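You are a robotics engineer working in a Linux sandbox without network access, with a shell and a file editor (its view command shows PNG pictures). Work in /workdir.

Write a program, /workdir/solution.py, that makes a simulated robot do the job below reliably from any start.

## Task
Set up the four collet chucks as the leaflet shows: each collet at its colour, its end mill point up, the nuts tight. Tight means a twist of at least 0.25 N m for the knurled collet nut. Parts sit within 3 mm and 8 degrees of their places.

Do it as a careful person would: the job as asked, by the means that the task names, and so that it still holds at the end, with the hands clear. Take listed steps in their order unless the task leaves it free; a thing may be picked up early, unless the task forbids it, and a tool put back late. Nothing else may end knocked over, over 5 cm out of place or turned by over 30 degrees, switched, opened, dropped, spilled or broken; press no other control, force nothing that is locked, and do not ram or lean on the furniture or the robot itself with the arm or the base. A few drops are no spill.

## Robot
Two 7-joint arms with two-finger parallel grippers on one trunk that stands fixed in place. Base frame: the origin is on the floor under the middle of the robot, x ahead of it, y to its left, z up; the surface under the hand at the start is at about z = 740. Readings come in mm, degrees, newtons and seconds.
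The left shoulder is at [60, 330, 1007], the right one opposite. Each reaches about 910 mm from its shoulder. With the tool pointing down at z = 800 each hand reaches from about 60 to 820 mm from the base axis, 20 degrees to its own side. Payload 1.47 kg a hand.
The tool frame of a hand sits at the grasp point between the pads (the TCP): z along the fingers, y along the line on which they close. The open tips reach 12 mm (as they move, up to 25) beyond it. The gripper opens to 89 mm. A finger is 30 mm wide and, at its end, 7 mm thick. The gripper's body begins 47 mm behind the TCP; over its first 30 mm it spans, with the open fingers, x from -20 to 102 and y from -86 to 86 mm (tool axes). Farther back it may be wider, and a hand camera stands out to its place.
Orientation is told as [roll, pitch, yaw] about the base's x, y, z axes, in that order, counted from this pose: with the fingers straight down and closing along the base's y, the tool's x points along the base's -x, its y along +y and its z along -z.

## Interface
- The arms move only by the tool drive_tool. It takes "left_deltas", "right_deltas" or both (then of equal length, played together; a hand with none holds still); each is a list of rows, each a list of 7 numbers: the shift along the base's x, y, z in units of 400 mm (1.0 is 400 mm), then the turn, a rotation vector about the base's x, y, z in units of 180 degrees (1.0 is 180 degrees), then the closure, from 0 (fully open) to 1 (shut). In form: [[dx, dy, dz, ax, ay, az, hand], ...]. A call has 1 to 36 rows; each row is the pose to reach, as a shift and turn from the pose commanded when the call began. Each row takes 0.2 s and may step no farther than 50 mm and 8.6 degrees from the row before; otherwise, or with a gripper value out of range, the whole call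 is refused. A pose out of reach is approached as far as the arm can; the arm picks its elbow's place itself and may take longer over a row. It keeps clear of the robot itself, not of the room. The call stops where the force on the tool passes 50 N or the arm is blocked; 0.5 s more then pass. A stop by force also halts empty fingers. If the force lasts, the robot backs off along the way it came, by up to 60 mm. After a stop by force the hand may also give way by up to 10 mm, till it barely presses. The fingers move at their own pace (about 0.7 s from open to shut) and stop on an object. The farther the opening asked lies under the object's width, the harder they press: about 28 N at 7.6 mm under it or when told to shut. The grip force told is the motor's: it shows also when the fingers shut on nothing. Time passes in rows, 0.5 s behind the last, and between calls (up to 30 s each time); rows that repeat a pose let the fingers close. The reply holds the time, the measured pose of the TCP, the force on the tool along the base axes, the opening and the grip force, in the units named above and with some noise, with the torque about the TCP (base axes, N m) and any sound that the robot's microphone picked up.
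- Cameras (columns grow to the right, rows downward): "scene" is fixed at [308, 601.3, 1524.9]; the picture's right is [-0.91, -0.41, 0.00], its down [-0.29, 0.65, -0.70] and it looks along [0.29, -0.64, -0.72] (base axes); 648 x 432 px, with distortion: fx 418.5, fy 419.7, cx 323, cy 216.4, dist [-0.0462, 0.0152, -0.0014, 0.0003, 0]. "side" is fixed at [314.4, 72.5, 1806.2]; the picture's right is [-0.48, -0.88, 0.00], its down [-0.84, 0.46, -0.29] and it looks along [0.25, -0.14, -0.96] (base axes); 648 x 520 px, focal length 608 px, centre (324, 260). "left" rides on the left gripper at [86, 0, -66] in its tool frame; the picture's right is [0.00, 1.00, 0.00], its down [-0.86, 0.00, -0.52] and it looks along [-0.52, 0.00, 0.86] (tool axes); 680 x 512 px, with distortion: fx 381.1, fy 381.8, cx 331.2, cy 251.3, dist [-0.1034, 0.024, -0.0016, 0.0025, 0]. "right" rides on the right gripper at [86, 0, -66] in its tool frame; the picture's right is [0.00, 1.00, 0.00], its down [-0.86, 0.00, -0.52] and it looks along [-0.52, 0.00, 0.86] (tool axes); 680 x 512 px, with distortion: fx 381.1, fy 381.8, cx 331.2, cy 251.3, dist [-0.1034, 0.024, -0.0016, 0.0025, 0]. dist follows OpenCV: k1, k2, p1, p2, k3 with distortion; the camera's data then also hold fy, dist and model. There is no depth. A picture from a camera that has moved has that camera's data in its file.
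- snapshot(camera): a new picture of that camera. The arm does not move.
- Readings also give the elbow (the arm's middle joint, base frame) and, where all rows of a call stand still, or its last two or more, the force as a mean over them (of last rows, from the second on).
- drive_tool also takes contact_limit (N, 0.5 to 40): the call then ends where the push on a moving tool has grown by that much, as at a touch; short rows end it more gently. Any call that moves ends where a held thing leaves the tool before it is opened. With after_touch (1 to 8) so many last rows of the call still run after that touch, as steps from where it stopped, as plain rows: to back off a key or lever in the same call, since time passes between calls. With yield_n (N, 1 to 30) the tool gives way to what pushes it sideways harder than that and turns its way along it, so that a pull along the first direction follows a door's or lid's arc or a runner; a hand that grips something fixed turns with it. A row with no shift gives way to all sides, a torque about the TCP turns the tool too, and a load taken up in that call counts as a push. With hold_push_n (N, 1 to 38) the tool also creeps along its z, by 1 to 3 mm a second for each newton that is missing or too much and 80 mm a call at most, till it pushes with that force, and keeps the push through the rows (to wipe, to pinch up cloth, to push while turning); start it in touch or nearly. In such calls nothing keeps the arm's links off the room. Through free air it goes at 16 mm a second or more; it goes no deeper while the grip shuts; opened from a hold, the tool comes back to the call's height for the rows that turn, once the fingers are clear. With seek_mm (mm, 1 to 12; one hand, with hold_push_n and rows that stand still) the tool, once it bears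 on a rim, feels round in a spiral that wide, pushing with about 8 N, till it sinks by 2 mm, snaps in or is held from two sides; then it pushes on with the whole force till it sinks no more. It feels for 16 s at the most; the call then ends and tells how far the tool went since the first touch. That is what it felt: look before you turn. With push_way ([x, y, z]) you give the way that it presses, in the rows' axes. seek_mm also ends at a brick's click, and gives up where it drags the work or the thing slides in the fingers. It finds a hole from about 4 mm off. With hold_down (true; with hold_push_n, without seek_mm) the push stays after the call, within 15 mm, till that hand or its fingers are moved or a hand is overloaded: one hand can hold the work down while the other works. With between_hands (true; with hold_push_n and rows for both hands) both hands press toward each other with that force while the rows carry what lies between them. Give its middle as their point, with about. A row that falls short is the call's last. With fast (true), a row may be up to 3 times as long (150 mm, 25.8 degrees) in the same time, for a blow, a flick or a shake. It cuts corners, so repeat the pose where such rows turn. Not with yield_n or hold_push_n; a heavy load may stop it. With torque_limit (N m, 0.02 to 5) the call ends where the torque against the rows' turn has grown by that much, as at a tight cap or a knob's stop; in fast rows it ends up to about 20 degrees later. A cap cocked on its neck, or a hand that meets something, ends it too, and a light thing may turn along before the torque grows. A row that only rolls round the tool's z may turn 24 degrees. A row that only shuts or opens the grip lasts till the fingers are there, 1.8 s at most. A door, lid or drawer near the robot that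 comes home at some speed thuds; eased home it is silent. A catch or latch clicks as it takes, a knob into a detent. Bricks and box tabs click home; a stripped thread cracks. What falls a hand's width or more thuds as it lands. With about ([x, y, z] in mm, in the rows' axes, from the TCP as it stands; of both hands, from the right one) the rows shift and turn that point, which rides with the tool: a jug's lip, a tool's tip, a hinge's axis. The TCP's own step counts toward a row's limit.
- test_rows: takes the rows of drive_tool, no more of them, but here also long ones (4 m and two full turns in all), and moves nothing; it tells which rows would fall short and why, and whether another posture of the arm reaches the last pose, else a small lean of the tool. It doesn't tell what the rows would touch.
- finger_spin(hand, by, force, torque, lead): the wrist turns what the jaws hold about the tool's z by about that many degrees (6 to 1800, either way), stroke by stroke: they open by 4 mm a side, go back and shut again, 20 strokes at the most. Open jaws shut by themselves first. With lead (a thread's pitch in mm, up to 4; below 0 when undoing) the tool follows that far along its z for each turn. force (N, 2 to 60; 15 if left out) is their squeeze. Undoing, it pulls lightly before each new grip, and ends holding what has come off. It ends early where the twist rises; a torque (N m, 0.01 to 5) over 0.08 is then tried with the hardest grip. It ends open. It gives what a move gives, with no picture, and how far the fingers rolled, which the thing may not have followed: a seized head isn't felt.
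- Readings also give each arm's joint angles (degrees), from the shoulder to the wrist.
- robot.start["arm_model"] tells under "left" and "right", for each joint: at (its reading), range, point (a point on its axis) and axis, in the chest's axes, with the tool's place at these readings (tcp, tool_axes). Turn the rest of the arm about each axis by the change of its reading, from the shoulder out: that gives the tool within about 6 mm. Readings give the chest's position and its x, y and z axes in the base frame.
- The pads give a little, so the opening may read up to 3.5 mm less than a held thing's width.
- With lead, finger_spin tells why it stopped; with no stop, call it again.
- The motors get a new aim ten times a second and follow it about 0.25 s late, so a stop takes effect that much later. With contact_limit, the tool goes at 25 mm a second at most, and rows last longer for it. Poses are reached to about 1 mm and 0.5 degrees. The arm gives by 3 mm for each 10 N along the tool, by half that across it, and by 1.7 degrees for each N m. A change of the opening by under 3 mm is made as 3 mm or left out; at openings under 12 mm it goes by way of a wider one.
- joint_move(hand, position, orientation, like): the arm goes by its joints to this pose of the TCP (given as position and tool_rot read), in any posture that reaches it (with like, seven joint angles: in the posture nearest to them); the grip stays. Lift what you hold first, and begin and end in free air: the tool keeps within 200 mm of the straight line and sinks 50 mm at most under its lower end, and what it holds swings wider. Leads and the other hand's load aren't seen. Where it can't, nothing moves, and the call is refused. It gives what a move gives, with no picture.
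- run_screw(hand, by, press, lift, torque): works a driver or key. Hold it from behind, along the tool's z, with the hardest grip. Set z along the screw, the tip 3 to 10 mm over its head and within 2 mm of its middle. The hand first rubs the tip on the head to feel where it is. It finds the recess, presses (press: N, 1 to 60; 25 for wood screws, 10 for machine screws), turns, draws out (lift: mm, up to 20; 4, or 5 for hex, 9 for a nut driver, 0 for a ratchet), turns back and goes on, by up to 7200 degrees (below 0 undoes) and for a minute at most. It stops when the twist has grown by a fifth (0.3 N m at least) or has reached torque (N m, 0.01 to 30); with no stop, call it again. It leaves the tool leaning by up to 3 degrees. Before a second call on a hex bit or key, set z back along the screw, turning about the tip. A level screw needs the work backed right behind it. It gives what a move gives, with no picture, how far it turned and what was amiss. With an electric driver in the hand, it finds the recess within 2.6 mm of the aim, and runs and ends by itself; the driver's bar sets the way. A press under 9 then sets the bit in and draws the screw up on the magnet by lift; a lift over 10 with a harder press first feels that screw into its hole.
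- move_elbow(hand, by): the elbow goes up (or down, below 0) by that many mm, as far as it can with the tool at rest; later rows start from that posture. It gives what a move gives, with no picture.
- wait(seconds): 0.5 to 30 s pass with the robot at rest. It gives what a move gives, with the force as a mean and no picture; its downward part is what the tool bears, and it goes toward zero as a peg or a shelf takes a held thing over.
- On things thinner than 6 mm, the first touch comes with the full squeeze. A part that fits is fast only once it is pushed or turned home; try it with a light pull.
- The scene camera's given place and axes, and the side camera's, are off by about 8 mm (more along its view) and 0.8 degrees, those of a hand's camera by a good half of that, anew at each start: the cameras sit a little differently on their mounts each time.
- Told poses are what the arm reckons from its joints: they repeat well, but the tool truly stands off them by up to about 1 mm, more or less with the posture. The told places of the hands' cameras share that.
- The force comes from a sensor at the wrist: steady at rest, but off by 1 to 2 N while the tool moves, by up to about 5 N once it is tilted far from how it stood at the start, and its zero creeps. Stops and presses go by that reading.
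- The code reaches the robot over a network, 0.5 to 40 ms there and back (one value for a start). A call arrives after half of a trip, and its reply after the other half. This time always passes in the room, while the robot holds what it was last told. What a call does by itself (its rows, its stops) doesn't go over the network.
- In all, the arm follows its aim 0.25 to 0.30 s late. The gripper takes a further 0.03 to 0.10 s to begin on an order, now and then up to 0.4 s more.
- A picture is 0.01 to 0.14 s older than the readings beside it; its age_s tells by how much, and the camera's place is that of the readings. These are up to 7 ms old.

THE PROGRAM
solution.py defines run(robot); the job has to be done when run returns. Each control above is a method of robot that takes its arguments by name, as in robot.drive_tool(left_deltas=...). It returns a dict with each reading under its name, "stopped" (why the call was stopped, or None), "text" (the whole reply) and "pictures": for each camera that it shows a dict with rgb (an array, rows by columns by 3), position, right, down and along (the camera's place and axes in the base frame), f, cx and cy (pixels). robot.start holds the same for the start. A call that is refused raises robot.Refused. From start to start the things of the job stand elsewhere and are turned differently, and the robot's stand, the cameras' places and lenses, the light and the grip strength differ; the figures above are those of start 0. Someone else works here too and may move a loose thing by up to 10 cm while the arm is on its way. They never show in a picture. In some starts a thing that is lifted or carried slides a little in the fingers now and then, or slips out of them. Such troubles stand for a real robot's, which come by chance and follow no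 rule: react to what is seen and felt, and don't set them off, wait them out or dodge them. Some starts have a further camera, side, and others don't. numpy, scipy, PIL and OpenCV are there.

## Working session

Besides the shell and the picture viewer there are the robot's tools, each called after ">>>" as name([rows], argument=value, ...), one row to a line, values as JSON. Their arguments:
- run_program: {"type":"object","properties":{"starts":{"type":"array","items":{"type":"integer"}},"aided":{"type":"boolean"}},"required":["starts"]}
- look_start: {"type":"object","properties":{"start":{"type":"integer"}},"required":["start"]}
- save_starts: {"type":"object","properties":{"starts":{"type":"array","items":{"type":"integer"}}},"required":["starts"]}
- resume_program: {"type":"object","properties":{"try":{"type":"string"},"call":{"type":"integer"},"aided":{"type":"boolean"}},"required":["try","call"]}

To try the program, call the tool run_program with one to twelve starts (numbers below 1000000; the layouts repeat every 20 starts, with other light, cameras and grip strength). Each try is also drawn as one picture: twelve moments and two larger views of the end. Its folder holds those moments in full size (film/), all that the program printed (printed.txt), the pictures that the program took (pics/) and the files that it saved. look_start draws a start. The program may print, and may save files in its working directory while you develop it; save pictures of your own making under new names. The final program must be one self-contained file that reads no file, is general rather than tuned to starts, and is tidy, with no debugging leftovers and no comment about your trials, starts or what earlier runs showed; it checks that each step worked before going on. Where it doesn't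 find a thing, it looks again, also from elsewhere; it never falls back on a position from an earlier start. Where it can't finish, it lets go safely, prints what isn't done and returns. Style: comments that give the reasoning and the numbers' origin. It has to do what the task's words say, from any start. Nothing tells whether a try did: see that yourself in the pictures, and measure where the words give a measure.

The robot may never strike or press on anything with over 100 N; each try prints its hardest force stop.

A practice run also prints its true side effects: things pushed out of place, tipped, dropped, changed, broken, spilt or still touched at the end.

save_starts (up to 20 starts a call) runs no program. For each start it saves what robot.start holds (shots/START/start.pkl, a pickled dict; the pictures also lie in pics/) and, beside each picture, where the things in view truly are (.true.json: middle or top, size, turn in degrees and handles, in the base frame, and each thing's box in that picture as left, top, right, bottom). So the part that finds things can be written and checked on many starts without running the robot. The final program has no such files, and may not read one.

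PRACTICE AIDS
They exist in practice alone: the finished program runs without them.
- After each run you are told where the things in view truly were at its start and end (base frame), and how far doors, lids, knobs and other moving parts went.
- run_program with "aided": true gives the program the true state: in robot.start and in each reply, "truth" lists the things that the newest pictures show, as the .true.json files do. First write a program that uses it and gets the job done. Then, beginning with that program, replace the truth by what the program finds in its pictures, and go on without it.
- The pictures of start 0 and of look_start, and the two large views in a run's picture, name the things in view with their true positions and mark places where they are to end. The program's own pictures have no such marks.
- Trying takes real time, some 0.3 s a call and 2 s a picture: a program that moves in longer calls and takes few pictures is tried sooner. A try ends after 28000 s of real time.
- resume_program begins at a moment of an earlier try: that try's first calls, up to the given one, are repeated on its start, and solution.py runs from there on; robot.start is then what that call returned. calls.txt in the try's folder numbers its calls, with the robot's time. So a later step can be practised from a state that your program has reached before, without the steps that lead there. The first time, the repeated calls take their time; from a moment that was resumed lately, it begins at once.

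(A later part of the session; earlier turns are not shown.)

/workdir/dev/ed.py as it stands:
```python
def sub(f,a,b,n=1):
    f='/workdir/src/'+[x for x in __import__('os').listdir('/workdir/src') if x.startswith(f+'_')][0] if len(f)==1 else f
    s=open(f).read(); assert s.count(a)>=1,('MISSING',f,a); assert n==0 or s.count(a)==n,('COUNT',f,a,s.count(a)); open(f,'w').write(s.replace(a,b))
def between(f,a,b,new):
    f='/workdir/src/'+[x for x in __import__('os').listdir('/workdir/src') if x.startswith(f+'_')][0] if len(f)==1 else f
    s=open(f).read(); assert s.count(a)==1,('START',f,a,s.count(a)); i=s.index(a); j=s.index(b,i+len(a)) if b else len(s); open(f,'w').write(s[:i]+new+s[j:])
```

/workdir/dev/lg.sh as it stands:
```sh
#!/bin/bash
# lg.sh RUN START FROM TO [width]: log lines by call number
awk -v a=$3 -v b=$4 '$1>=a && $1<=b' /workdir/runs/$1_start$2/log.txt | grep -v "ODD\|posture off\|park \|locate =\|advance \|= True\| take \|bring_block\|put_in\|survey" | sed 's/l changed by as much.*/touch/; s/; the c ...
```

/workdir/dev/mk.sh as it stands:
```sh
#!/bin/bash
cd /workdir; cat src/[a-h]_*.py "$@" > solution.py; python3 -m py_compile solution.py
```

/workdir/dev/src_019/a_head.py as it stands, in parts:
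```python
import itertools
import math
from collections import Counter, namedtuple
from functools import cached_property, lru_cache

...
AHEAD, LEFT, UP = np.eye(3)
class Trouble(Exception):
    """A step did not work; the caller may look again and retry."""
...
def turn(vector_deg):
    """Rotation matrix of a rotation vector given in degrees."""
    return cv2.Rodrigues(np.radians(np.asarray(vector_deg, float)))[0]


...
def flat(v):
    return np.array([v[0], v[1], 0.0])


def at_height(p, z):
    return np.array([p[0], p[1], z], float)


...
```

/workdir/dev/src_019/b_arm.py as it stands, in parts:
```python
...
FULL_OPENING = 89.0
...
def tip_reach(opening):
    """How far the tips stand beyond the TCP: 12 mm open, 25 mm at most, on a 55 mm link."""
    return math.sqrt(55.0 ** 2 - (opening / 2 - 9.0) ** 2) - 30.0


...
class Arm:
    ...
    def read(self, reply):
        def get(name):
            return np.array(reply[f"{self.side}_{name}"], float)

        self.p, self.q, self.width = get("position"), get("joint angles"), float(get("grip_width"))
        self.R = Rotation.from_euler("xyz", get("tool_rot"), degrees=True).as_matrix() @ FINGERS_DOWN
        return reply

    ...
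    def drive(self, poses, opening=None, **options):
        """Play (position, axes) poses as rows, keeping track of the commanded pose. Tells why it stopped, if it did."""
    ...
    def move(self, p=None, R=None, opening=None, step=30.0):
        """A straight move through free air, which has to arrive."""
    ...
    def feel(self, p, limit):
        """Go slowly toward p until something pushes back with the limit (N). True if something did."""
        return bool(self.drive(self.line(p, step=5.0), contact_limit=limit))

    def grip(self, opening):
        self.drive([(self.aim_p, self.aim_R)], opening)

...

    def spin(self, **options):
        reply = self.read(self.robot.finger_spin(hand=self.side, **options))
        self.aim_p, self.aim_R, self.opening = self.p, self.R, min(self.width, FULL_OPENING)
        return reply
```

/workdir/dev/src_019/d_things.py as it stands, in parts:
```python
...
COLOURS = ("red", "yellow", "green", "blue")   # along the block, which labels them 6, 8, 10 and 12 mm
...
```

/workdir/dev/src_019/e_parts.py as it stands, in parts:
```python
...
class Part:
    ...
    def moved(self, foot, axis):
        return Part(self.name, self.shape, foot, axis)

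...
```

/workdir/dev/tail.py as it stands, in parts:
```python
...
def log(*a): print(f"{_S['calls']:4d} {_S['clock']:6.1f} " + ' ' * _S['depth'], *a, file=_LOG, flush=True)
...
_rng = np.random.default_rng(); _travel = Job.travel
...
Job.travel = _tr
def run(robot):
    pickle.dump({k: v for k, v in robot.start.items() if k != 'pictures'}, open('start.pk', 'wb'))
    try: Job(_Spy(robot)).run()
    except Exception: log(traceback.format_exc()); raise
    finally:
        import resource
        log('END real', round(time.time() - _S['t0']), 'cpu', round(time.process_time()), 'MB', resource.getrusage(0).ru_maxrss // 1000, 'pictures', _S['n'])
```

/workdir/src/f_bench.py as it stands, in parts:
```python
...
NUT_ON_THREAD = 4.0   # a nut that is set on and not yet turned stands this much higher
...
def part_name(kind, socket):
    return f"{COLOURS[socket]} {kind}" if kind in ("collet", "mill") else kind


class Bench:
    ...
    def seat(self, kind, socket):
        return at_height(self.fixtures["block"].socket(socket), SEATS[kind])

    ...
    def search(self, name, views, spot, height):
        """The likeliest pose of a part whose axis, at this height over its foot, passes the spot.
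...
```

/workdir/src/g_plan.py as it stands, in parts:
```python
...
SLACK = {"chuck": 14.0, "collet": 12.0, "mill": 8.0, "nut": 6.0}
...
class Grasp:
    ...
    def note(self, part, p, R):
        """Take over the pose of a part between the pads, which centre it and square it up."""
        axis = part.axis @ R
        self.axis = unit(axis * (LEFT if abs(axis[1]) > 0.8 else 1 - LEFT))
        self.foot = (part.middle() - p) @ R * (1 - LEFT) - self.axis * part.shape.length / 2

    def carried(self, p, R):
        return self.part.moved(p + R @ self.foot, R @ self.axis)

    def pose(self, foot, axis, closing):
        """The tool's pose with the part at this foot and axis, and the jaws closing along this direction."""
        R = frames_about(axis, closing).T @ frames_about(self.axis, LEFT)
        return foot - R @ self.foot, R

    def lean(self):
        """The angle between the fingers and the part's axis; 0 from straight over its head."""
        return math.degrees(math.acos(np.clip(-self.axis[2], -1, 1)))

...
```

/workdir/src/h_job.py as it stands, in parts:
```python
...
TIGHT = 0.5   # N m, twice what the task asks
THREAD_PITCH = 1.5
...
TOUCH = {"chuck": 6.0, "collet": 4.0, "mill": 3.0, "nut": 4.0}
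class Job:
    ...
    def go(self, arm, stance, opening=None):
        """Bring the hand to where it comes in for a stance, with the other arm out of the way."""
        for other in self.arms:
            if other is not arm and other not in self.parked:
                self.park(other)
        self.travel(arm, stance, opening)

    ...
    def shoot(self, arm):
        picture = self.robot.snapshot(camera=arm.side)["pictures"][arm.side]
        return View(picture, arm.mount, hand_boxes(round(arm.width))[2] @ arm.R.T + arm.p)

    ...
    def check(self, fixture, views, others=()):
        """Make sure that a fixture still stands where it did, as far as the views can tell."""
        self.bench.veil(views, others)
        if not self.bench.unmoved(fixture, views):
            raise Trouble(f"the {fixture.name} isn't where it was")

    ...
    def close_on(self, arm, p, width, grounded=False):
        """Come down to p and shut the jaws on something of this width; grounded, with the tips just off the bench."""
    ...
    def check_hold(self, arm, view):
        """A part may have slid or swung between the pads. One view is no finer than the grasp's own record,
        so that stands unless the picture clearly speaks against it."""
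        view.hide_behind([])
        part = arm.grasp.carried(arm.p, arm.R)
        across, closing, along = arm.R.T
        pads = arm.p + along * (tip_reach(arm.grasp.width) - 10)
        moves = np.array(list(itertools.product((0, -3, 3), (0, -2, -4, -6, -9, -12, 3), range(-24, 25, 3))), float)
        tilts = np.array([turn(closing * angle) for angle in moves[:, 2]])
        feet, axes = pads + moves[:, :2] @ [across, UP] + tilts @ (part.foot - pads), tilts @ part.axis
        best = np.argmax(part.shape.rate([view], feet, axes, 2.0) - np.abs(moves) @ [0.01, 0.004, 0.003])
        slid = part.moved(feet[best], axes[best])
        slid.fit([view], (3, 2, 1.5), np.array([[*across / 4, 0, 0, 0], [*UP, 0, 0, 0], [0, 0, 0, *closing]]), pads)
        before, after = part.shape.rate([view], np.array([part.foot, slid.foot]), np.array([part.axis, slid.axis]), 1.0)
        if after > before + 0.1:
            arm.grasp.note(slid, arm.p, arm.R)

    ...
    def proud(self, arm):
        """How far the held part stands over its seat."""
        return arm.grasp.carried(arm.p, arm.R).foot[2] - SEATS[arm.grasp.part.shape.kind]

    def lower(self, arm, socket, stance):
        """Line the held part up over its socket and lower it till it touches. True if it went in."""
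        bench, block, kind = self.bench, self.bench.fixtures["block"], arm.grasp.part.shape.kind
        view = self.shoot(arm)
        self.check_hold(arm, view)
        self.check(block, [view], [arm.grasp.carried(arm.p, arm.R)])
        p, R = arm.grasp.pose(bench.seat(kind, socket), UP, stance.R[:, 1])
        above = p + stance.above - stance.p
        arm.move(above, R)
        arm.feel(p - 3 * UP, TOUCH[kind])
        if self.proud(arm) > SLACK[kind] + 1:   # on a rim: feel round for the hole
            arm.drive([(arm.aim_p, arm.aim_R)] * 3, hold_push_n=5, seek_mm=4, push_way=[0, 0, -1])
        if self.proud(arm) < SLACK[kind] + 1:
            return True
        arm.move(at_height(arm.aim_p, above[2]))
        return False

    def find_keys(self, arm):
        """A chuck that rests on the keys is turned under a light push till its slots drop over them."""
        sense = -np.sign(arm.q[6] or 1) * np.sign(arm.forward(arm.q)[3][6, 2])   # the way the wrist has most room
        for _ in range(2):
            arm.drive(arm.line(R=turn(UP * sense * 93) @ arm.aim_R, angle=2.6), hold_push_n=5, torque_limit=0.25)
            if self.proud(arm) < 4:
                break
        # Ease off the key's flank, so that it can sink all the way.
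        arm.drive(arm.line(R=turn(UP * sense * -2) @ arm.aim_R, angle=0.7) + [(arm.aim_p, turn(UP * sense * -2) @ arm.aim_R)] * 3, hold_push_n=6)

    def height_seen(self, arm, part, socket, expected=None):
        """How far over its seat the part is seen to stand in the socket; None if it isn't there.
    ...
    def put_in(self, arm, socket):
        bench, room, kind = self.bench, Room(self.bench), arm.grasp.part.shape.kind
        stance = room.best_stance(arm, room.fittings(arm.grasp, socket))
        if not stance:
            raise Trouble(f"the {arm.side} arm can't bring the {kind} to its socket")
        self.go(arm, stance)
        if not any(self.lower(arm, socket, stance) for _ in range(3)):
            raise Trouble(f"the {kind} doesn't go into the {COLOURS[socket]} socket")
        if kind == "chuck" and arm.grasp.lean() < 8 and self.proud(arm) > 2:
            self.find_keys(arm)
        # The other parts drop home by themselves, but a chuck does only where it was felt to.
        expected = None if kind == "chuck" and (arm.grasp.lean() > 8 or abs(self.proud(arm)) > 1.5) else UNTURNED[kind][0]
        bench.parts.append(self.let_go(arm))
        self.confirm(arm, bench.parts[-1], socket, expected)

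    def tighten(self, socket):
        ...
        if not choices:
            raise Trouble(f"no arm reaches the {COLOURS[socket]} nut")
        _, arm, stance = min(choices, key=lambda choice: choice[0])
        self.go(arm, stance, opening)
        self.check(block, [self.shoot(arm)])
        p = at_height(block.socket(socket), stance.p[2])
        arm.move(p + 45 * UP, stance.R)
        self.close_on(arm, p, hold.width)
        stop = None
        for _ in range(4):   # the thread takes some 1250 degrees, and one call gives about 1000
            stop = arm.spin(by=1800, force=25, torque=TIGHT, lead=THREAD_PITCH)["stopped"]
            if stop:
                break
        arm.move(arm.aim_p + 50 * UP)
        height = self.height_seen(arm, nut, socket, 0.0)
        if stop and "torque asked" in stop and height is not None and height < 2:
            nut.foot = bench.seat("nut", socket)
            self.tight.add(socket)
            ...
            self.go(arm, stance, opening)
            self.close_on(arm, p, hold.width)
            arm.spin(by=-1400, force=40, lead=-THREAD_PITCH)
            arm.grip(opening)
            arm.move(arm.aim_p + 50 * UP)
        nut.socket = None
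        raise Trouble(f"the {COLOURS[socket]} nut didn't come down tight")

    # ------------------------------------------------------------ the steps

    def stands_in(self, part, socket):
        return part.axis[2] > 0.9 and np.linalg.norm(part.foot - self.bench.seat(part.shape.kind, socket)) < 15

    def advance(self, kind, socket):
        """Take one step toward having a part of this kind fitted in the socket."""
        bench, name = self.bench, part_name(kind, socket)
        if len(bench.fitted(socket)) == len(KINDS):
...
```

```bash
cd /workdir && cat > dev/x2.py <<'E'
exec(open('dev/ed.py').read())
sub('a','import math\n','import math\nimport re\n')
between('b','    def spin(self, **options):',None,'''    def spin(self, **options):
        """finger_spin. Tells how far the fingers rolled, and at what twist (N m) they stopped, if they did."""
        reply = self.read(self.robot.finger_spin(hand=self.side, **options))
        self.aim_p, self.aim_R, self.opening = self.p, self.R, min(self.width, FULL_OPENING)
        stop = reply["stopped"] or ""
        told = re.search(r"([\\d.]+) N m", stop)   # where the strokes slip before the torque asked is reached
        return reply.get("fingers rolled", 0.0), options["torque"] if "torque asked" in stop else float(told[1]) if told else 0.0
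''')
between('h','    def lower(self, arm, socket, stance):','    def find_keys','''    def lower(self, arm, socket, stance, seek):
        """Line the held part up over its socket and lower it. If it meets a rim, it feels round this far (mm) for the hole.
        True if it went in."""
        bench, block, kind = self.bench, self.bench.fixtures["block"], arm.grasp.part.shape.kind
        view = self.shoot(arm)
        if kind == "chuck":
            self.check_hold(arm, view)
        self.check(block, [view], [arm.grasp.carried(arm.p, arm.R)])
        p, R = arm.grasp.pose(bench.seat(kind, socket), UP, stance.R[:, 1])
        above = p + stance.above - stance.p
        arm.move(above, R)
        arm.feel(p - 3 * UP, TOUCH[kind])
        enough = SLACK[kind] + 1
        if self.proud(arm) > enough:
            arm.drive([(arm.aim_p, arm.aim_R)] * 3, hold_push_n=5, seek_mm=seek, push_way=[0, 0, -1])
            if kind == "mill":   # one that sits askew in the fingers binds some 7 mm down the bore, and drops home once it is free
                enough = bench.shapes[part_name("collet", socket)].length - 5
        if -8 < self.proud(arm) < enough and np.linalg.norm(flat(arm.p - p)) < seek + 2:
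            return True
        arm.move(at_height(arm.aim_p, above[2]))
        return False

''')
sub('h','if not any(self.lower(arm, socket, stance) for _ in range(3)):','if not any(self.lower(arm, socket, stance, seek) for seek in (4, 7, 7)):')
sub('h','''        """A part may have slid or swung between the pads. One view is no finer than the grasp's own record,
        so that stands unless the picture clearly speaks against it."""''','''        """A chuck is heavy enough to swing between the pads. One view is no finer than the grasp's own record,
        so that stands unless the picture clearly speaks against it."""''')
between('h','        stop = None\n        for _ in range(4):','    # ------------------------------------------------------------ the steps','''        turned = 0.0
        for _ in range(6):   # a call gives about 1000 degrees, and the thread doesn't always catch at once
            rolled, twist = arm.spin(by=1800, force=25, torque=TIGHT, lead=THREAD_PITCH)
            turned += rolled
            if twist:
                break
        arm.move(arm.aim_p + 50 * UP)
        height = self.height_seen(arm, nut, socket, 0.0)
        nut.foot = bench.seat("nut", socket)
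        # The pictures tell its height only to 2 mm, so a twist that comes after most of the thread's length counts as well.
        if height is not None and height < 2 or twist and turned > 0.8 * 360 * NUT_ON_THREAD / THREAD_PITCH:
            if twist < 0.7 * TIGHT:
                raise Trouble(f"the {COLOURS[socket]} nut is down, but not tight")
            self.tight.add(socket)
            return
        if twist:   # tight before it was down, so it is crossed and has to come off again
            self.go(arm, stance, opening)
            self.close_on(arm, p, hold.width)
            arm.spin(by=-1400, force=40, lead=-THREAD_PITCH)
            arm.grip(opening)
            arm.move(arm.aim_p + 50 * UP)
        nut.socket, nut.foot = None, nut.foot + NUT_ON_THREAD * UP
        raise Trouble(f"the {COLOURS[socket]} nut didn't come down its thread")

''')
E
python3 dev/x2.py; dev/mk.sh dev/tail.py; grep -h "finger_spin" -A0 runs/019_start109/log.txt | head -3 | cut -c1-250
```

```text
 370  657.5    finger_spin {'by': 1800} [698.1, 139.4, 876.6] F [-0.4, 0.3, -0.3] M [-0.04, -0.07, 0.0] w 63.4 None 1100.0 [  -3.   49.   33.   67.  -25.   71. -161.]
 371  719.6    finger_spin {'by': 1800} [697.9, 138.7, 877.1] F [0.1, 0.2, -0.3] M [-0.02, 0.01, 0.0] w 62.3 None 306.0 [  7.  45.  14.  68. -10.  68. -60.]
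 372  732.0    finger_spin {'by': 1800} [698.2, 138.9, 876.9] F [-0.1, 0.3, -0.4] M [-0.05, -0.02, 0.0] w 61.2 the twist at the wrist rose to the torque asked for 8.0 [  6.  46.  16.  67. -11.  69. -69.]
```

```bash
cd /workdir && cat > dev/x2.py <<'E'
exec(open('dev/ed.py').read())
between('b','    def spin(self, **options):',None,'''    def spin(self, **options):
        """finger_spin. Tells how far the fingers rolled, and at what twist (N m) they were stopped; None if they weren't."""
        reply = self.read(self.robot.finger_spin(hand=self.side, **options))
        self.aim_p, self.aim_R, self.opening = self.p, self.R, min(self.width, FULL_OPENING)
        rolled, stop = reply.get("fingers rolled", 0.0), reply["stopped"]
        if not stop:
            return rolled, None
        told = re.search(r"([\\d.]+) N m", stop)   # the strokes may slip before the torque asked for is reached
        return rolled, float(told[1]) if told else options.get("torque", 0.0) * ("torque asked" in stop)
''')
sub('h','''            if twist:
                break''','''            if twist is not None:
                break''')
sub('h','if twist < 0.7 * TIGHT:','if not twist or twist < 0.7 * TIGHT:')
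sub('dev/tail.py','def run(robot):','''SKEW = 1.0
_put = Job.put_in
def _pi(self, arm, socket):
    g = arm.grasp; kind = g.part.shape.kind
    if _rng.random() < SKEW * (1 if kind == 'mill' else 0.5):
        part = g.carried(arm.p, arm.R); pads = arm.p + arm.R[:, 2] * (tip_reach(g.width) - 10)
        a, s = _rng.choice([-1, 1]) * _rng.uniform(4, 7.5), _rng.uniform(0, 6); T = turn(arm.R[:, 1] * a)
        g.note(part.moved(pads + T @ (part.foot - pads) + s * UP, T @ part.axis), arm.p, arm.R); log('SKEW', kind, round(a, 1), round(s, 1), 'lean', round(g.lean()))
    return _put(self, arm, socket)
Job.put_in = _pi
def run(robot):''')
E
python3 dev/x2.py; dev/mk.sh dev/tail.py
```

```text
(no output)
```

>>> run_program(starts=[120,121,123,124,132,134,135,138], aided=true)

```text
start 120: the program ran to its end; ended at 3036 s after 1720 calls; force stops 0; side effects: none; picture: runs/020_start120/film.png
truly, at the start (base frame, mm): setting block middle [551.0, 27.0, 774.0], turned -52.0 degrees; collet chuck middle [530.0, 360.0, 808.0], turned 90.0 degrees; red collet middle [587.0, -246.0, 763.0], turned 90.0 degrees; six millimetre end mill middle [647.0, -314.0, 774.0], turned 90.0 degrees; collet chuck middle [465.0, 300.0, 792.0], turned -55.0 degrees; yellow collet middle [718.0, -431.0, 757.0], turned 86.0 degrees; eight millimetre end mill middle [647.0, -178.0, 777.0], turned 90.0 degrees; collet chuck middle [610.0, 360.0, 808.0], turned 180.0 degrees; green collet middle [587.0, -178.0, 763.0], turned 90.0 degrees; ten millimetre end mill middle [647.0, -382.0, 782.0], turned 90.0 degrees; collet chuck middle [610.0, 280.0, 808.0], turned 90.0 degrees; blue collet middle [587.0, -314.0, 763.0], turned 90.0 degrees; twelve millimetre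 end mill middle [647.0, -246.0, 787.0], turned 90.0 degrees; knurled collet nut middle [521.0, -178.0, 767.0], turned 90.0 degrees; knurled collet nut middle [521.0, -246.0, 767.0], turned 90.0 degrees; knurled collet nut middle [473.0, -320.0, 759.0], turned 59.0 degrees
truly, at the end (base frame, mm): setting block middle [551.0, 27.0, 774.0], turned -52.0 degrees; collet chuck middle [572.0, -1.0, 806.0], turned 126.0 degrees; red collet middle [487.0, 111.0, 850.0], turned 99.0 degrees; six millimetre end mill middle [487.0, 111.0, 861.0], turned 108.0 degrees; collet chuck middle [615.0, -56.0, 806.0], turned -51.0 degrees; yellow collet middle [529.0, 55.0, 850.0], turned 29.0 degrees; eight millimetre end mill middle [529.0, 55.0, 864.0], turned 143.0 degrees; collet chuck middle [487.0, 111.0, 806.0], turned -51.0 degrees; green collet middle [572.0, -1.0, 850.0], turned 96.0 degrees; ten millimetre end mill middle [643.0, -11.0, 755.0], turned -132.0 degrees; collet chuck middle [529.0, 55.0, 806.0], turned -51.0 degrees; blue collet middle [614.0, -55.0, 850.0], turned 129.0 degrees; twelve millimetre end mill middle [614.0, -56.0, 874.0], turned 171.0 degrees; knurled collet nut middle [615.0, -56.0, 861.0], turned 95.0 degrees; knurled collet nut middle [487.0, 111.0, 861.0], turned 129.0 degrees; knurled collet nut middle [473.0, -320.0, 759.0], turned 59.0 degrees
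chuck for the green socket: the rack isn't where it was; looking again
collet for the yellow socket: the right hand found 0.0 mm in place of 25.4; looking again
collet for the yellow socket: the part slipped out of the right hand; looking again
mill for the green socket: the mill isn't seen in the green socket; looking again
mill for the green socket: the right arm finds no clear way; looking again
mill for the green socket: the left arm can't bring the mill to its socket; looking again
mill for the green socket: the left arm can't bring the mill to its socket; looking again
mill for the green socket: the mill isn't seen in the green socket; looking again
mill for the green socket: the left arm can't bring the mill to its socket; looking again
mill for the green socket: the part slipped out of the right hand; looking again
mill for the green socket: the green mill isn't where it was; looking again
nut for the red socket: the nut doesn't go into the red socket; looking again
mill for the green socket: the green mill isn't where it was; looking again
mill for the green socket: the green mill isn't where it was; looking again
mill for the green socket: no hand gets at the green mill; looking again
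mill for the green socket: no green mill is in view; looking again
mill for the green socket: no hand gets at the green mill; looking again
mill for the green socket: no hand gets at the green mill; looking again
mill for the green socket: the left hand found 0.0 mm in place of 72.0; looking again
mill for the green socket: no hand gets at the green mill; looking again
The red chuck is set up.
The yellow chuck is set up.
The green chuck is NOT DONE, from its mill on.
The blue chuck is set up.

start 121: the program ran to its end; ended at 2107 s after 1256 calls; force stops 0; side effects: none; picture: runs/020_start121/film.png
truly, at the start (base frame, mm): setting block middle [577.0, 85.0, 774.0], turned -62.0 degrees; collet chuck middle [580.0, 410.0, 808.0], turned 90.0 degrees; red collet middle [644.0, -190.0, 763.0], turned 90.0 degrees; six millimetre end mill middle [704.0, -257.0, 774.0], turned 90.0 degrees; collet chuck middle [511.0, 335.0, 792.0], turned -80.0 degrees; yellow collet middle [629.0, -408.0, 757.0], turned -39.0 degrees; eight millimetre end mill middle [703.0, -121.0, 777.0], turned 90.0 degrees; collet chuck middle [660.0, 410.0, 808.0], turned 180.0 degrees; green collet middle [643.0, -122.0, 763.0], turned 90.0 degrees; ten millimetre end mill middle [705.0, -325.0, 782.0], turned 90.0 degrees; collet chuck middle [660.0, 330.0, 808.0], turned 90.0 degrees; blue collet middle [644.0, -258.0, 763.0], turned 90.0 degrees; twelve millimetre end mill middle [704.0, -189.0, 787.0], turned 90.0 degrees; knurled collet nut middle [577.0, -122.0, 767.0], turned 90.0 degrees; knurled collet nut middle [578.0, -190.0, 767.0], turned 90.0 degrees; knurled collet nut middle [503.0, -231.0, 751.0], turned 149.0 degrees
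truly, at the end (base frame, mm): setting block middle [577.0, 85.0, 774.0], turned -62.0 degrees; collet chuck middle [561.0, 117.0, 806.0], turned 117.0 degrees; red collet middle [528.0, 178.0, 850.0], turned 148.0 degrees; six millimetre end mill middle [528.0, 178.0, 861.0], turned 158.0 degrees; collet chuck middle [626.0, -8.0, 806.0], turned -62.0 degrees; yellow collet middle [561.0, 117.0, 850.0], turned -37.0 degrees; eight millimetre end mill middle [561.0, 117.0, 864.0], turned 99.0 degrees; collet chuck middle [528.0, 178.0, 806.0], turned 118.0 degrees; green collet middle [332.0, 154.0, 751.0], turned -121.0 degrees; ten millimetre end mill middle [484.0, 442.0, 745.0], turned -131.0 degrees; collet chuck middle [313.0, 113.0, 762.0], turned 33.0 degrees; blue collet middle [626.0, -8.0, 850.0], turned 87.0 degrees; twelve millimetre end mill middle [625.0, -8.0, 874.0], turned 131.0 degrees; knurled collet nut middle [528.0, 178.0, 861.0], turned 99.0 degrees; knurled collet nut middle [561.0, 117.0, 861.0], turned 144.0 degrees; knurled collet nut middle [626.0, -8.0, 861.0], turned 119.0 degrees
nut for the green socket: the nut doesn't go into the green socket; looking again
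nut for the green socket: the part slipped out of the right hand; looking again
nut for the green socket: the nut isn't seen in the green socket; looking again
nut for the green socket: the nut doesn't go into the green socket; looking again
nut for the green socket: the nut isn't where it was; looking again
nut for the green socket: no nut is in view; looking again
nut for the green socket: no nut is in view; looking again
nut for the green socket: no nut is in view; looking again
nut for the green socket: no nut is in view; looking again
nut for the green socket: no nut is in view; looking again
nut for the green socket: no nut is in view; looking again
nut for the green socket: no nut is in view; looking again
nut for the green socket: the nut isn't where it was; looking again
nut for the green socket: no nut is in view; looking again
nut for the green socket: no nut is in view; looking again
nut for the green socket: no nut is in view; looking again
The red chuck is set up.
The yellow chuck is set up.
The green chuck is NOT DONE, from its nut on.
The blue chuck is set up.

start 123: the program ran to its end; ended at 2390 s after 1273 calls; force stops 0; side effects: none; picture: runs/020_start123/film.png
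truly, at the start (base frame, mm): setting block middle [609.0, 77.0, 774.0], turned -27.0 degrees; collet chuck middle [562.0, 413.0, 808.0], turned 99.0 degrees; red collet middle [644.0, -189.0, 763.0], turned 91.0 degrees; six millimetre end mill middle [705.0, -257.0, 774.0], turned 91.0 degrees; collet chuck middle [512.0, 304.0, 792.0], turned 25.0 degrees; yellow collet middle [666.0, -453.0, 757.0], turned -61.0 degrees; eight millimetre end mill middle [703.0, -121.0, 777.0], turned 91.0 degrees; collet chuck middle [641.0, 425.0, 808.0], turned -171.0 degrees; green collet middle [643.0, -121.0, 763.0], turned 91.0 degrees; ten millimetre end mill middle [706.0, -325.0, 782.0], turned 91.0 degrees; collet chuck middle [653.0, 346.0, 808.0], turned 99.0 degrees; blue collet middle [645.0, -257.0, 763.0], turned 91.0 degrees; twelve millimetre end mill middle [704.0, -189.0, 787.0], turned 91.0 degrees; knurled collet nut middle [577.0, -122.0, 767.0], turned 91.0 degrees; knurled collet nut middle [578.0, -190.0, 767.0], turned 91.0 degrees; knurled collet nut middle [523.0, -294.0, 751.0], turned 167.0 degrees
truly, at the end (base frame, mm): setting block middle [581.0, 93.0, 774.0], turned -27.0 degrees; collet chuck middle [613.0, 78.0, 806.0], turned 154.0 degrees; red collet middle [488.0, 141.0, 850.0], turned -148.0 degrees; six millimetre end mill middle [488.0, 141.0, 861.0], turned 124.0 degrees; collet chuck middle [675.0, 45.0, 806.0], turned -26.0 degrees; yellow collet middle [550.0, 109.0, 850.0], turned -15.0 degrees; eight millimetre end mill middle [550.0, 109.0, 864.0], turned 92.0 degrees; collet chuck middle [550.0, 109.0, 806.0], turned -26.0 degrees; green collet middle [612.0, 77.0, 850.0], turned -20.0 degrees; ten millimetre end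 mill middle [612.0, 78.0, 869.0], turned 73.0 degrees; collet chuck middle [488.0, 141.0, 806.0], turned 154.0 degrees; blue collet middle [675.0, 45.0, 850.0], turned 158.0 degrees; twelve millimetre end mill middle [675.0, 45.0, 874.0], turned 149.0 degrees; knurled collet nut middle [488.0, 141.0, 861.0], turned 64.0 degrees; knurled collet nut middle [550.0, 109.0, 861.0], turned 93.0 degrees; knurled collet nut middle [675.0, 45.0, 861.0], turned 166.0 degrees
chuck for the red socket: the rack isn't where it was; looking again
mill for the red socket: the mill doesn't go into the red socket; looking again
mill for the red socket: the right hand found 0.0 mm in place of 57.0; looking again
mill for the red socket: no red mill is in view; looking again
mill for the green socket: the mill doesn't go into the green socket; looking again
mill for the green socket: the mill doesn't go into the green socket; looking again
mill for the green socket: the green mill isn't where it was; looking again
mill for the green socket: the right arm can't bring the mill to its socket; looking again
mill for the green socket: the left arm can't bring the mill to its socket; looking again
nut for the blue socket: the nut doesn't go into the blue socket; looking again
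nut for the blue socket: the nut doesn't go into the blue socket; looking again
The red chuck is set up.
The yellow chuck is set up.
The green chuck is set up.
The blue chuck is set up.

start 124: the program ran to its end; ended at 1344 s after 621 calls; force stops 0; side effects: none; picture: runs/020_start124/film.png
truly, at the start (base frame, mm): setting block middle [564.0, 112.0, 774.0], turned -137.0 degrees; collet chuck middle [580.0, 410.0, 808.0], turned 90.0 degrees; red collet middle [637.0, -196.0, 763.0], turned 90.0 degrees; six millimetre end mill middle [697.0, -264.0, 774.0], turned 90.0 degrees; collet chuck middle [476.0, 355.0, 792.0], turned -43.0 degrees; yellow collet middle [736.0, -435.0, 757.0], turned 101.0 degrees; eight millimetre end mill middle [697.0, -128.0, 777.0], turned 90.0 degrees; collet chuck middle [660.0, 410.0, 808.0], turned -180.0 degrees; green collet middle [637.0, -128.0, 763.0], turned 90.0 degrees; ten millimetre end mill middle [697.0, -332.0, 782.0], turned 90.0 degrees; collet chuck middle [660.0, 330.0, 808.0], turned 90.0 degrees; blue collet middle [637.0, -264.0, 763.0], turned 90.0 degrees; twelve millimetre end mill middle [697.0, -196.0, 787.0], turned 90.0 degrees; knurled collet nut middle [571.0, -128.0, 767.0], turned 90.0 degrees; knurled collet nut middle [480.0, -186.0, 751.0], turned -69.0 degrees; knurled collet nut middle [567.0, -281.0, 767.0], turned -87.0 degrees
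truly, at the end (base frame, mm): setting block middle [564.0, 112.0, 774.0], turned -137.0 degrees; collet chuck middle [589.0, 136.0, 806.0], turned -135.0 degrees; red collet middle [640.0, 183.0, 850.0], turned 165.0 degrees; six millimetre end mill middle [640.0, 183.0, 861.0], turned -175.0 degrees; collet chuck middle [488.0, 40.0, 806.0], turned 45.0 degrees; yellow collet middle [590.0, 136.0, 850.0], turned -134.0 degrees; eight millimetre end mill middle [589.0, 136.0, 864.0], turned 104.0 degrees; collet chuck middle [641.0, 184.0, 806.0], turned -136.0 degrees; green collet middle [539.0, 88.0, 850.0], turned 74.0 degrees; ten millimetre end mill middle [539.0, 88.0, 869.0], turned 178.0 degrees; collet chuck middle [539.0, 88.0, 806.0], turned 45.0 degrees; blue collet middle [488.0, 40.0, 850.0], turned 115.0 degrees; twelve millimetre end mill middle [488.0, 40.0, 874.0], turned 104.0 degrees; knurled collet nut middle [641.0, 184.0, 861.0], turned 5.0 degrees; knurled collet nut middle [488.0, 40.0, 861.0], turned 20.0 degrees; knurled collet nut middle [589.0, 136.0, 861.0], turned 150.0 degrees
nut for the red socket: the nut doesn't go into the red socket; looking again
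nut for the red socket: the nut isn't where it was; looking again
The red chuck is set up.
The yellow chuck is set up.
The green chuck is set up.
The blue chuck is set up.

start 132: the program ran to its end; ended at 2146 s after 1262 calls; force stops 0; side effects: none; picture: runs/020_start132/film.png
truly, at the start (base frame, mm): setting block middle [586.0, 91.0, 774.0], turned 10.0 degrees; collet chuck middle [571.0, 426.0, 808.0], turned 95.0 degrees; red collet middle [637.0, -196.0, 763.0], turned 90.0 degrees; six millimetre end mill middle [697.0, -264.0, 774.0], turned 90.0 degrees; collet chuck middle [505.0, 315.0, 763.0], turned -75.0 degrees; yellow collet middle [771.0, -370.0, 757.0], turned 120.0 degrees; eight millimetre end mill middle [697.0, -128.0, 777.0], turned 90.0 degrees; collet chuck middle [650.0, 433.0, 808.0], turned -175.0 degrees; green collet middle [637.0, -128.0, 763.0], turned 90.0 degrees; ten millimetre end mill middle [697.0, -332.0, 782.0], turned 90.0 degrees; collet chuck middle [658.0, 353.0, 808.0], turned 95.0 degrees; blue collet middle [637.0, -264.0, 763.0], turned 90.0 degrees; twelve millimetre end mill middle [697.0, -196.0, 787.0], turned 90.0 degrees; knurled collet nut middle [571.0, -128.0, 767.0], turned 90.0 degrees; knurled collet nut middle [570.0, -210.0, 767.0], turned -101.0 degrees; knurled collet nut middle [553.0, -285.0, 767.0], turned -74.0 degrees
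truly, at the end (base frame, mm): setting block middle [586.0, 91.0, 774.0], turned 10.0 degrees; collet chuck middle [621.0, 97.0, 806.0], turned -169.0 degrees; red collet middle [483.0, 74.0, 850.0], turned 131.0 degrees; six millimetre end mill middle [483.0, 74.0, 861.0], turned -132.0 degrees; collet chuck middle [555.0, -76.0, 763.0], turned 98.0 degrees; yellow collet middle [552.0, 85.0, 850.0], turned -93.0 degrees; eight millimetre end mill middle [552.0, 86.0, 864.0], turned 115.0 degrees; collet chuck middle [552.0, 86.0, 806.0], turned -169.0 degrees; green collet middle [620.0, 97.0, 850.0], turned 131.0 degrees; ten millimetre end mill middle [621.0, 97.0, 869.0], turned -172.0 degrees; collet chuck middle [483.0, 74.0, 806.0], turned -169.0 degrees; blue collet middle [638.0, -45.0, 752.0], turned -61.0 degrees; twelve millimetre end mill middle [654.0, -36.0, 752.0], turned -61.0 degrees; knurled collet nut middle [691.0, 95.0, 813.0], turned -131.0 degrees; knurled collet nut middle [483.0, 74.0, 861.0], turned -20.0 degrees; knurled collet nut middle [621.0, 97.0, 861.0], turned 25.0 degrees
collet for the yellow socket: the yellow collet isn't where it was; looking again
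nut for the red socket: the nut doesn't go into the red socket; looking again
nut for the blue socket: the nut doesn't go into the blue socket; looking again
nut for the blue socket: the part slipped out of the left hand; looking again
nut for the blue socket: the nut isn't seen in the blue socket; looking again
nut for the blue socket: no nut is in view; looking again
nut for the blue socket: no nut is in view; looking again
nut for the blue socket: no nut is in view; looking again
nut for the blue socket: no nut is in view; looking again
nut for the blue socket: no nut is in view; looking again
nut for the blue socket: no nut is in view; looking again
nut for the blue socket: no nut is in view; looking again
nut for the blue socket: the nut isn't where it was; looking again
nut for the blue socket: the nut isn't where it was; looking again
nut for the blue socket: no nut is in view; looking again
nut for the blue socket: no nut is in view; looking again
nut for the blue socket: no nut is in view; looking again
nut for the blue socket: no nut is in view; looking again
The red chuck is set up.
The yellow chuck is set up.
The green chuck is set up.
The blue chuck is NOT DONE, from its nut on.

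start 134: the program ran to its end; ended at 1519 s after 763 calls; force stops 0; side effects: none; picture: runs/020_start134/film.png
truly, at the start (base frame, mm): setting block middle [597.0, 43.0, 774.0], turned -78.0 degrees; collet chuck middle [560.0, 361.0, 808.0], turned 98.0 degrees; red collet middle [634.0, -242.0, 763.0], turned 87.0 degrees; six millimetre end mill middle [690.0, -313.0, 774.0], turned 87.0 degrees; collet chuck middle [572.0, 282.0, 808.0], turned -172.0 degrees; yellow collet middle [725.0, -451.0, 757.0], turned -105.0 degrees; eight millimetre end mill middle [698.0, -178.0, 777.0], turned 87.0 degrees; collet chuck middle [639.0, 373.0, 808.0], turned -172.0 degrees; green collet middle [638.0, -174.0, 763.0], turned 87.0 degrees; ten millimetre end mill middle [686.0, -381.0, 782.0], turned 87.0 degrees; collet chuck middle [651.0, 294.0, 808.0], turned 98.0 degrees; blue collet middle [630.0, -310.0, 763.0], turned 87.0 degrees; twelve millimetre end mill middle [694.0, -245.0, 787.0], turned 87.0 degrees; knurled collet nut middle [572.0, -170.0, 767.0], turned 87.0 degrees; knurled collet nut middle [578.0, -230.0, 767.0], turned -85.0 degrees; knurled collet nut middle [519.0, -301.0, 760.0], turned 74.0 degrees
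truly, at the end (base frame, mm): setting block middle [597.0, 43.0, 774.0], turned -78.0 degrees; collet chuck middle [590.0, 77.0, 806.0], turned 103.0 degrees; red collet middle [574.0, 145.0, 850.0], turned 133.0 degrees; six millimetre end mill middle [574.0, 146.0, 861.0], turned 118.0 degrees; collet chuck middle [604.0, 9.0, 806.0], turned -77.0 degrees; yellow collet middle [590.0, 77.0, 850.0], turned 12.0 degrees; eight millimetre end mill middle [590.0, 77.0, 864.0], turned 168.0 degrees; collet chuck middle [575.0, 146.0, 806.0], turned 103.0 degrees; green collet middle [604.0, 8.0, 850.0], turned 75.0 degrees; ten millimetre end mill middle [604.0, 9.0, 869.0], turned -179.0 degrees; collet chuck middle [620.0, -60.0, 806.0], turned -77.0 degrees; blue collet middle [620.0, -60.0, 850.0], turned 133.0 degrees; twelve millimetre end mill middle [620.0, -60.0, 874.0], turned 41.0 degrees; knurled collet nut middle [575.0, 146.0, 861.0], turned 23.0 degrees; knurled collet nut middle [590.0, 77.0, 861.0], turned -66.0 degrees; knurled collet nut middle [620.0, -60.0, 861.0], turned -19.0 degrees
collet for the yellow socket: the yellow collet isn't where it was; looking again
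mill for the green socket: the part slipped out of the right hand; looking again
nut for the green socket: the nut doesn't go into the green socket; looking again
nut for the blue socket: the nut doesn't go into the blue socket; looking again
The red chuck is set up.
The yellow chuck is set up.
The green chuck is set up.
The blue chuck is set up.

start 135: the program ran to its end; ended at 3711 s after 1706 calls; force stops 0; side effects: none; picture: runs/020_start135/film.png
truly, at the start (base frame, mm): setting block middle [668.0, 116.0, 774.0], turned 88.0 degrees; collet chuck middle [580.0, 410.0, 808.0], turned 90.0 degrees; red collet middle [637.0, -196.0, 763.0], turned 90.0 degrees; six millimetre end mill middle [697.0, -264.0, 774.0], turned 90.0 degrees; collet chuck middle [506.0, 288.0, 792.0], turned 132.0 degrees; yellow collet middle [613.0, -423.0, 757.0], turned 117.0 degrees; eight millimetre end mill middle [697.0, -128.0, 777.0], turned 90.0 degrees; collet chuck middle [660.0, 410.0, 808.0], turned 180.0 degrees; green collet middle [637.0, -128.0, 763.0], turned 90.0 degrees; ten millimetre end mill middle [697.0, -332.0, 782.0], turned 90.0 degrees; collet chuck middle [660.0, 330.0, 808.0], turned 90.0 degrees; blue collet middle [637.0, -264.0, 763.0], turned 90.0 degrees; twelve millimetre end mill middle [697.0, -196.0, 787.0], turned 90.0 degrees; knurled collet nut middle [571.0, -128.0, 767.0], turned 90.0 degrees; knurled collet nut middle [571.0, -196.0, 767.0], turned 90.0 degrees; knurled collet nut middle [498.0, -285.0, 751.0], turned -120.0 degrees
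truly, at the end (base frame, mm): setting block middle [668.0, 116.0, 774.0], turned 88.0 degrees; collet chuck middle [667.0, 81.0, 806.0], turned 89.0 degrees; red collet middle [665.0, 11.0, 850.0], turned 151.0 degrees; six millimetre end mill middle [665.0, 11.0, 861.0], turned -177.0 degrees; collet chuck middle [670.0, 221.0, 806.0], turned 88.0 degrees; yellow collet middle [667.0, 81.0, 850.0], turned 178.0 degrees; eight millimetre end mill middle [667.0, 81.0, 864.0], turned 55.0 degrees; collet chuck middle [665.0, 12.0, 806.0], turned -92.0 degrees; green collet middle [835.0, 192.0, 751.0], turned -3.0 degrees; ten millimetre end mill middle [830.0, 202.0, 752.0], turned 20.0 degrees; collet chuck middle [777.0, 187.0, 763.0], turned -110.0 degrees; blue collet middle [670.0, 221.0, 850.0], turned 177.0 degrees; twelve millimetre end mill middle [670.0, 221.0, 874.0], turned 69.0 degrees; knurled collet nut middle [665.0, 12.0, 861.0], turned 100.0 degrees; knurled collet nut middle [667.0, 81.0, 861.0], turned -30.0 degrees; knurled collet nut middle [674.0, 152.0, 815.0], turned -54.0 degrees
collet for the blue socket: the part slipped out of the left hand; looking again
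nut for the red socket: the red nut is down, but not tight; looking again
nut for the yellow socket: the nut doesn't go into the yellow socket; looking again
nut for the green socket: the nut doesn't go into the green socket; looking again
nut for the green socket: the part slipped out of the right hand; looking again
nut for the green socket: the nut isn't seen in the green socket; looking again
nut for the green socket: the nut isn't seen in the green socket; looking again
nut for the blue socket: the nut doesn't go into the blue socket; looking again
nut for the blue socket: the nut doesn't go into the blue socket; looking again
nut for the blue socket: the robot refuses every way for the left arm; looking again
nut for the blue socket: the blue nut is down, but not tight; looking again
nut for the green socket: no nut is in view; looking again
nut for the green socket: no nut is in view; looking again
nut for the green socket: no hand gets at the nut; looking again
nut for the green socket: no nut is in view; looking again
nut for the green socket: no nut is in view; looking again
nut for the green socket: no hand gets at the nut; looking again
nut for the green socket: no nut is in view; looking again
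nut for the green socket: no nut is in view; looking again
nut for the green socket: no nut is in view; looking again
nut for the green socket: no nut is in view; looking again
nut for the green socket: no nut is in view; looking again
nut for the green socket: no nut is in view; looking again
The red chuck is set up.
The yellow chuck is set up.
The green chuck is NOT DONE, from its nut on.
The blue chuck is set up.

start 138: the program ran to its end; ended at 4135 s after 2680 calls; force stops 0; side effects: none; picture: runs/020_start138/film.png
truly, at the start (base frame, mm): setting block middle [569.0, -74.0, 774.0], turned -6.0 degrees; collet chuck middle [562.0, 254.0, 808.0], turned 92.0 degrees; red collet middle [638.0, -334.0, 763.0], turned 89.0 degrees; six millimetre end mill middle [696.0, -403.0, 774.0], turned 89.0 degrees; collet chuck middle [565.0, 174.0, 808.0], turned -178.0 degrees; yellow collet middle [635.0, -470.0, 763.0], turned 89.0 degrees; eight millimetre end mill middle [700.0, -267.0, 777.0], turned 89.0 degrees; collet chuck middle [642.0, 257.0, 808.0], turned -178.0 degrees; green collet middle [658.0, -224.0, 757.0], turned -134.0 degrees; ten millimetre end mill middle [695.0, -471.0, 782.0], turned 89.0 degrees; collet chuck middle [709.0, 39.0, 763.0], turned -172.0 degrees; blue collet middle [636.0, -402.0, 763.0], turned 89.0 degrees; twelve millimetre end mill middle [698.0, -335.0, 787.0], turned 89.0 degrees; knurled collet nut middle [586.0, -244.0, 767.0], turned -25.0 degrees; knurled collet nut middle [572.0, -332.0, 767.0], turned 89.0 degrees; knurled collet nut middle [490.0, -392.0, 751.0], turned 59.0 degrees
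truly, at the end (base frame, mm): setting block middle [569.0, -74.0, 774.0], turned -6.0 degrees; collet chuck middle [534.0, -71.0, 806.0], turned 173.0 degrees; red collet middle [465.0, -65.0, 850.0], turned -154.0 degrees; six millimetre end mill middle [465.0, -65.0, 861.0], turned 131.0 degrees; collet chuck middle [464.0, -64.0, 806.0], turned 176.0 degrees; yellow collet middle [534.0, -71.0, 850.0], turned 129.0 degrees; eight millimetre end mill middle [679.0, 167.0, 744.0], turned -92.0 degrees; collet chuck middle [668.0, -185.0, 765.0], turned 5.0 degrees; green collet middle [660.0, -298.0, 767.0], turned 16.0 degrees; ten millimetre end mill middle [659.0, -302.0, 767.0], turned -11.0 degrees; collet chuck middle [673.0, -85.0, 806.0], turned 175.0 degrees; blue collet middle [673.0, -85.0, 850.0], turned 113.0 degrees; twelve millimetre end mill middle [673.0, -85.0, 874.0], turned -158.0 degrees; knurled collet nut middle [600.0, -94.0, 813.0], turned -70.0 degrees; knurled collet nut middle [464.0, -64.0, 861.0], turned 157.0 degrees; knurled collet nut middle [673.0, -85.0, 861.0], turned -53.0 degrees
ing again
mill for the green socket: the part slipped out of the right hand; looking again
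mill for the blue socket: the part slipped out of the right hand; looking again
mill for the yellow socket: no hand gets at the yellow mill; looking again
mill for the yellow socket: no hand gets at the yellow mill; looking again
mill for the yellow socket: no hand gets at the yellow mill; looking again
mill for the yellow socket: no hand gets at the yellow mill; looking again
nut for the green socket: the nut doesn't go into the green socket; looking again
nut for the green socket: the nut isn't seen in the green socket; looking again
nut for the green socket: the nut isn't seen in the green socket; looking again
nut for the green socket: the nut doesn't go into the green socket; looking again
nut for the blue socket: the nut doesn't go into the blue socket; looking again
nut for the green socket: the nut isn't seen in the green socket; looking again
nut for the green socket: the nut isn't seen in the green socket; looking again
nut for the green socket: the nut isn't seen in the green socket; looking again
nut for the green socket: the nut isn't seen in the green socket; looking again
mill for the yellow socket: no hand gets at the yellow mill; looking again
mill for the yellow socket: no hand gets at the yellow mill; looking again
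mill for the yellow socket: no hand gets at the yellow mill; looking again
mill for the yellow socket: no hand gets at the yellow mill; looking again
mill for the yellow socket: no hand gets at the yellow mill; looking again
mill for the yellow socket: no hand gets at the yellow mill; looking again
mill for the yellow socket: no hand gets at the yellow mill; looking again
mill for the yellow socket: no hand gets at the yellow mill; looking again
nut for the green socket: the right hand met something on its way in; looking again
nut for the green socket: the nut isn't seen in the green socket; looking again
nut for the green socket: the part slipped out of the right hand; looking again
nut for the green socket: the nut isn't seen in the green socket; looking again
nut for the green socket: no nut is in view; looking again
nut for the green socket: no nut is in view; looking again
nut for the green socket: no nut is in view; looking again
nut for the green socket: no nut is in view; looking again
The red chuck is set up.
The yellow chuck is NOT DONE, from its mill on.
The green chuck is NOT DONE, from its nut on.
The blue chuck is set up.
```

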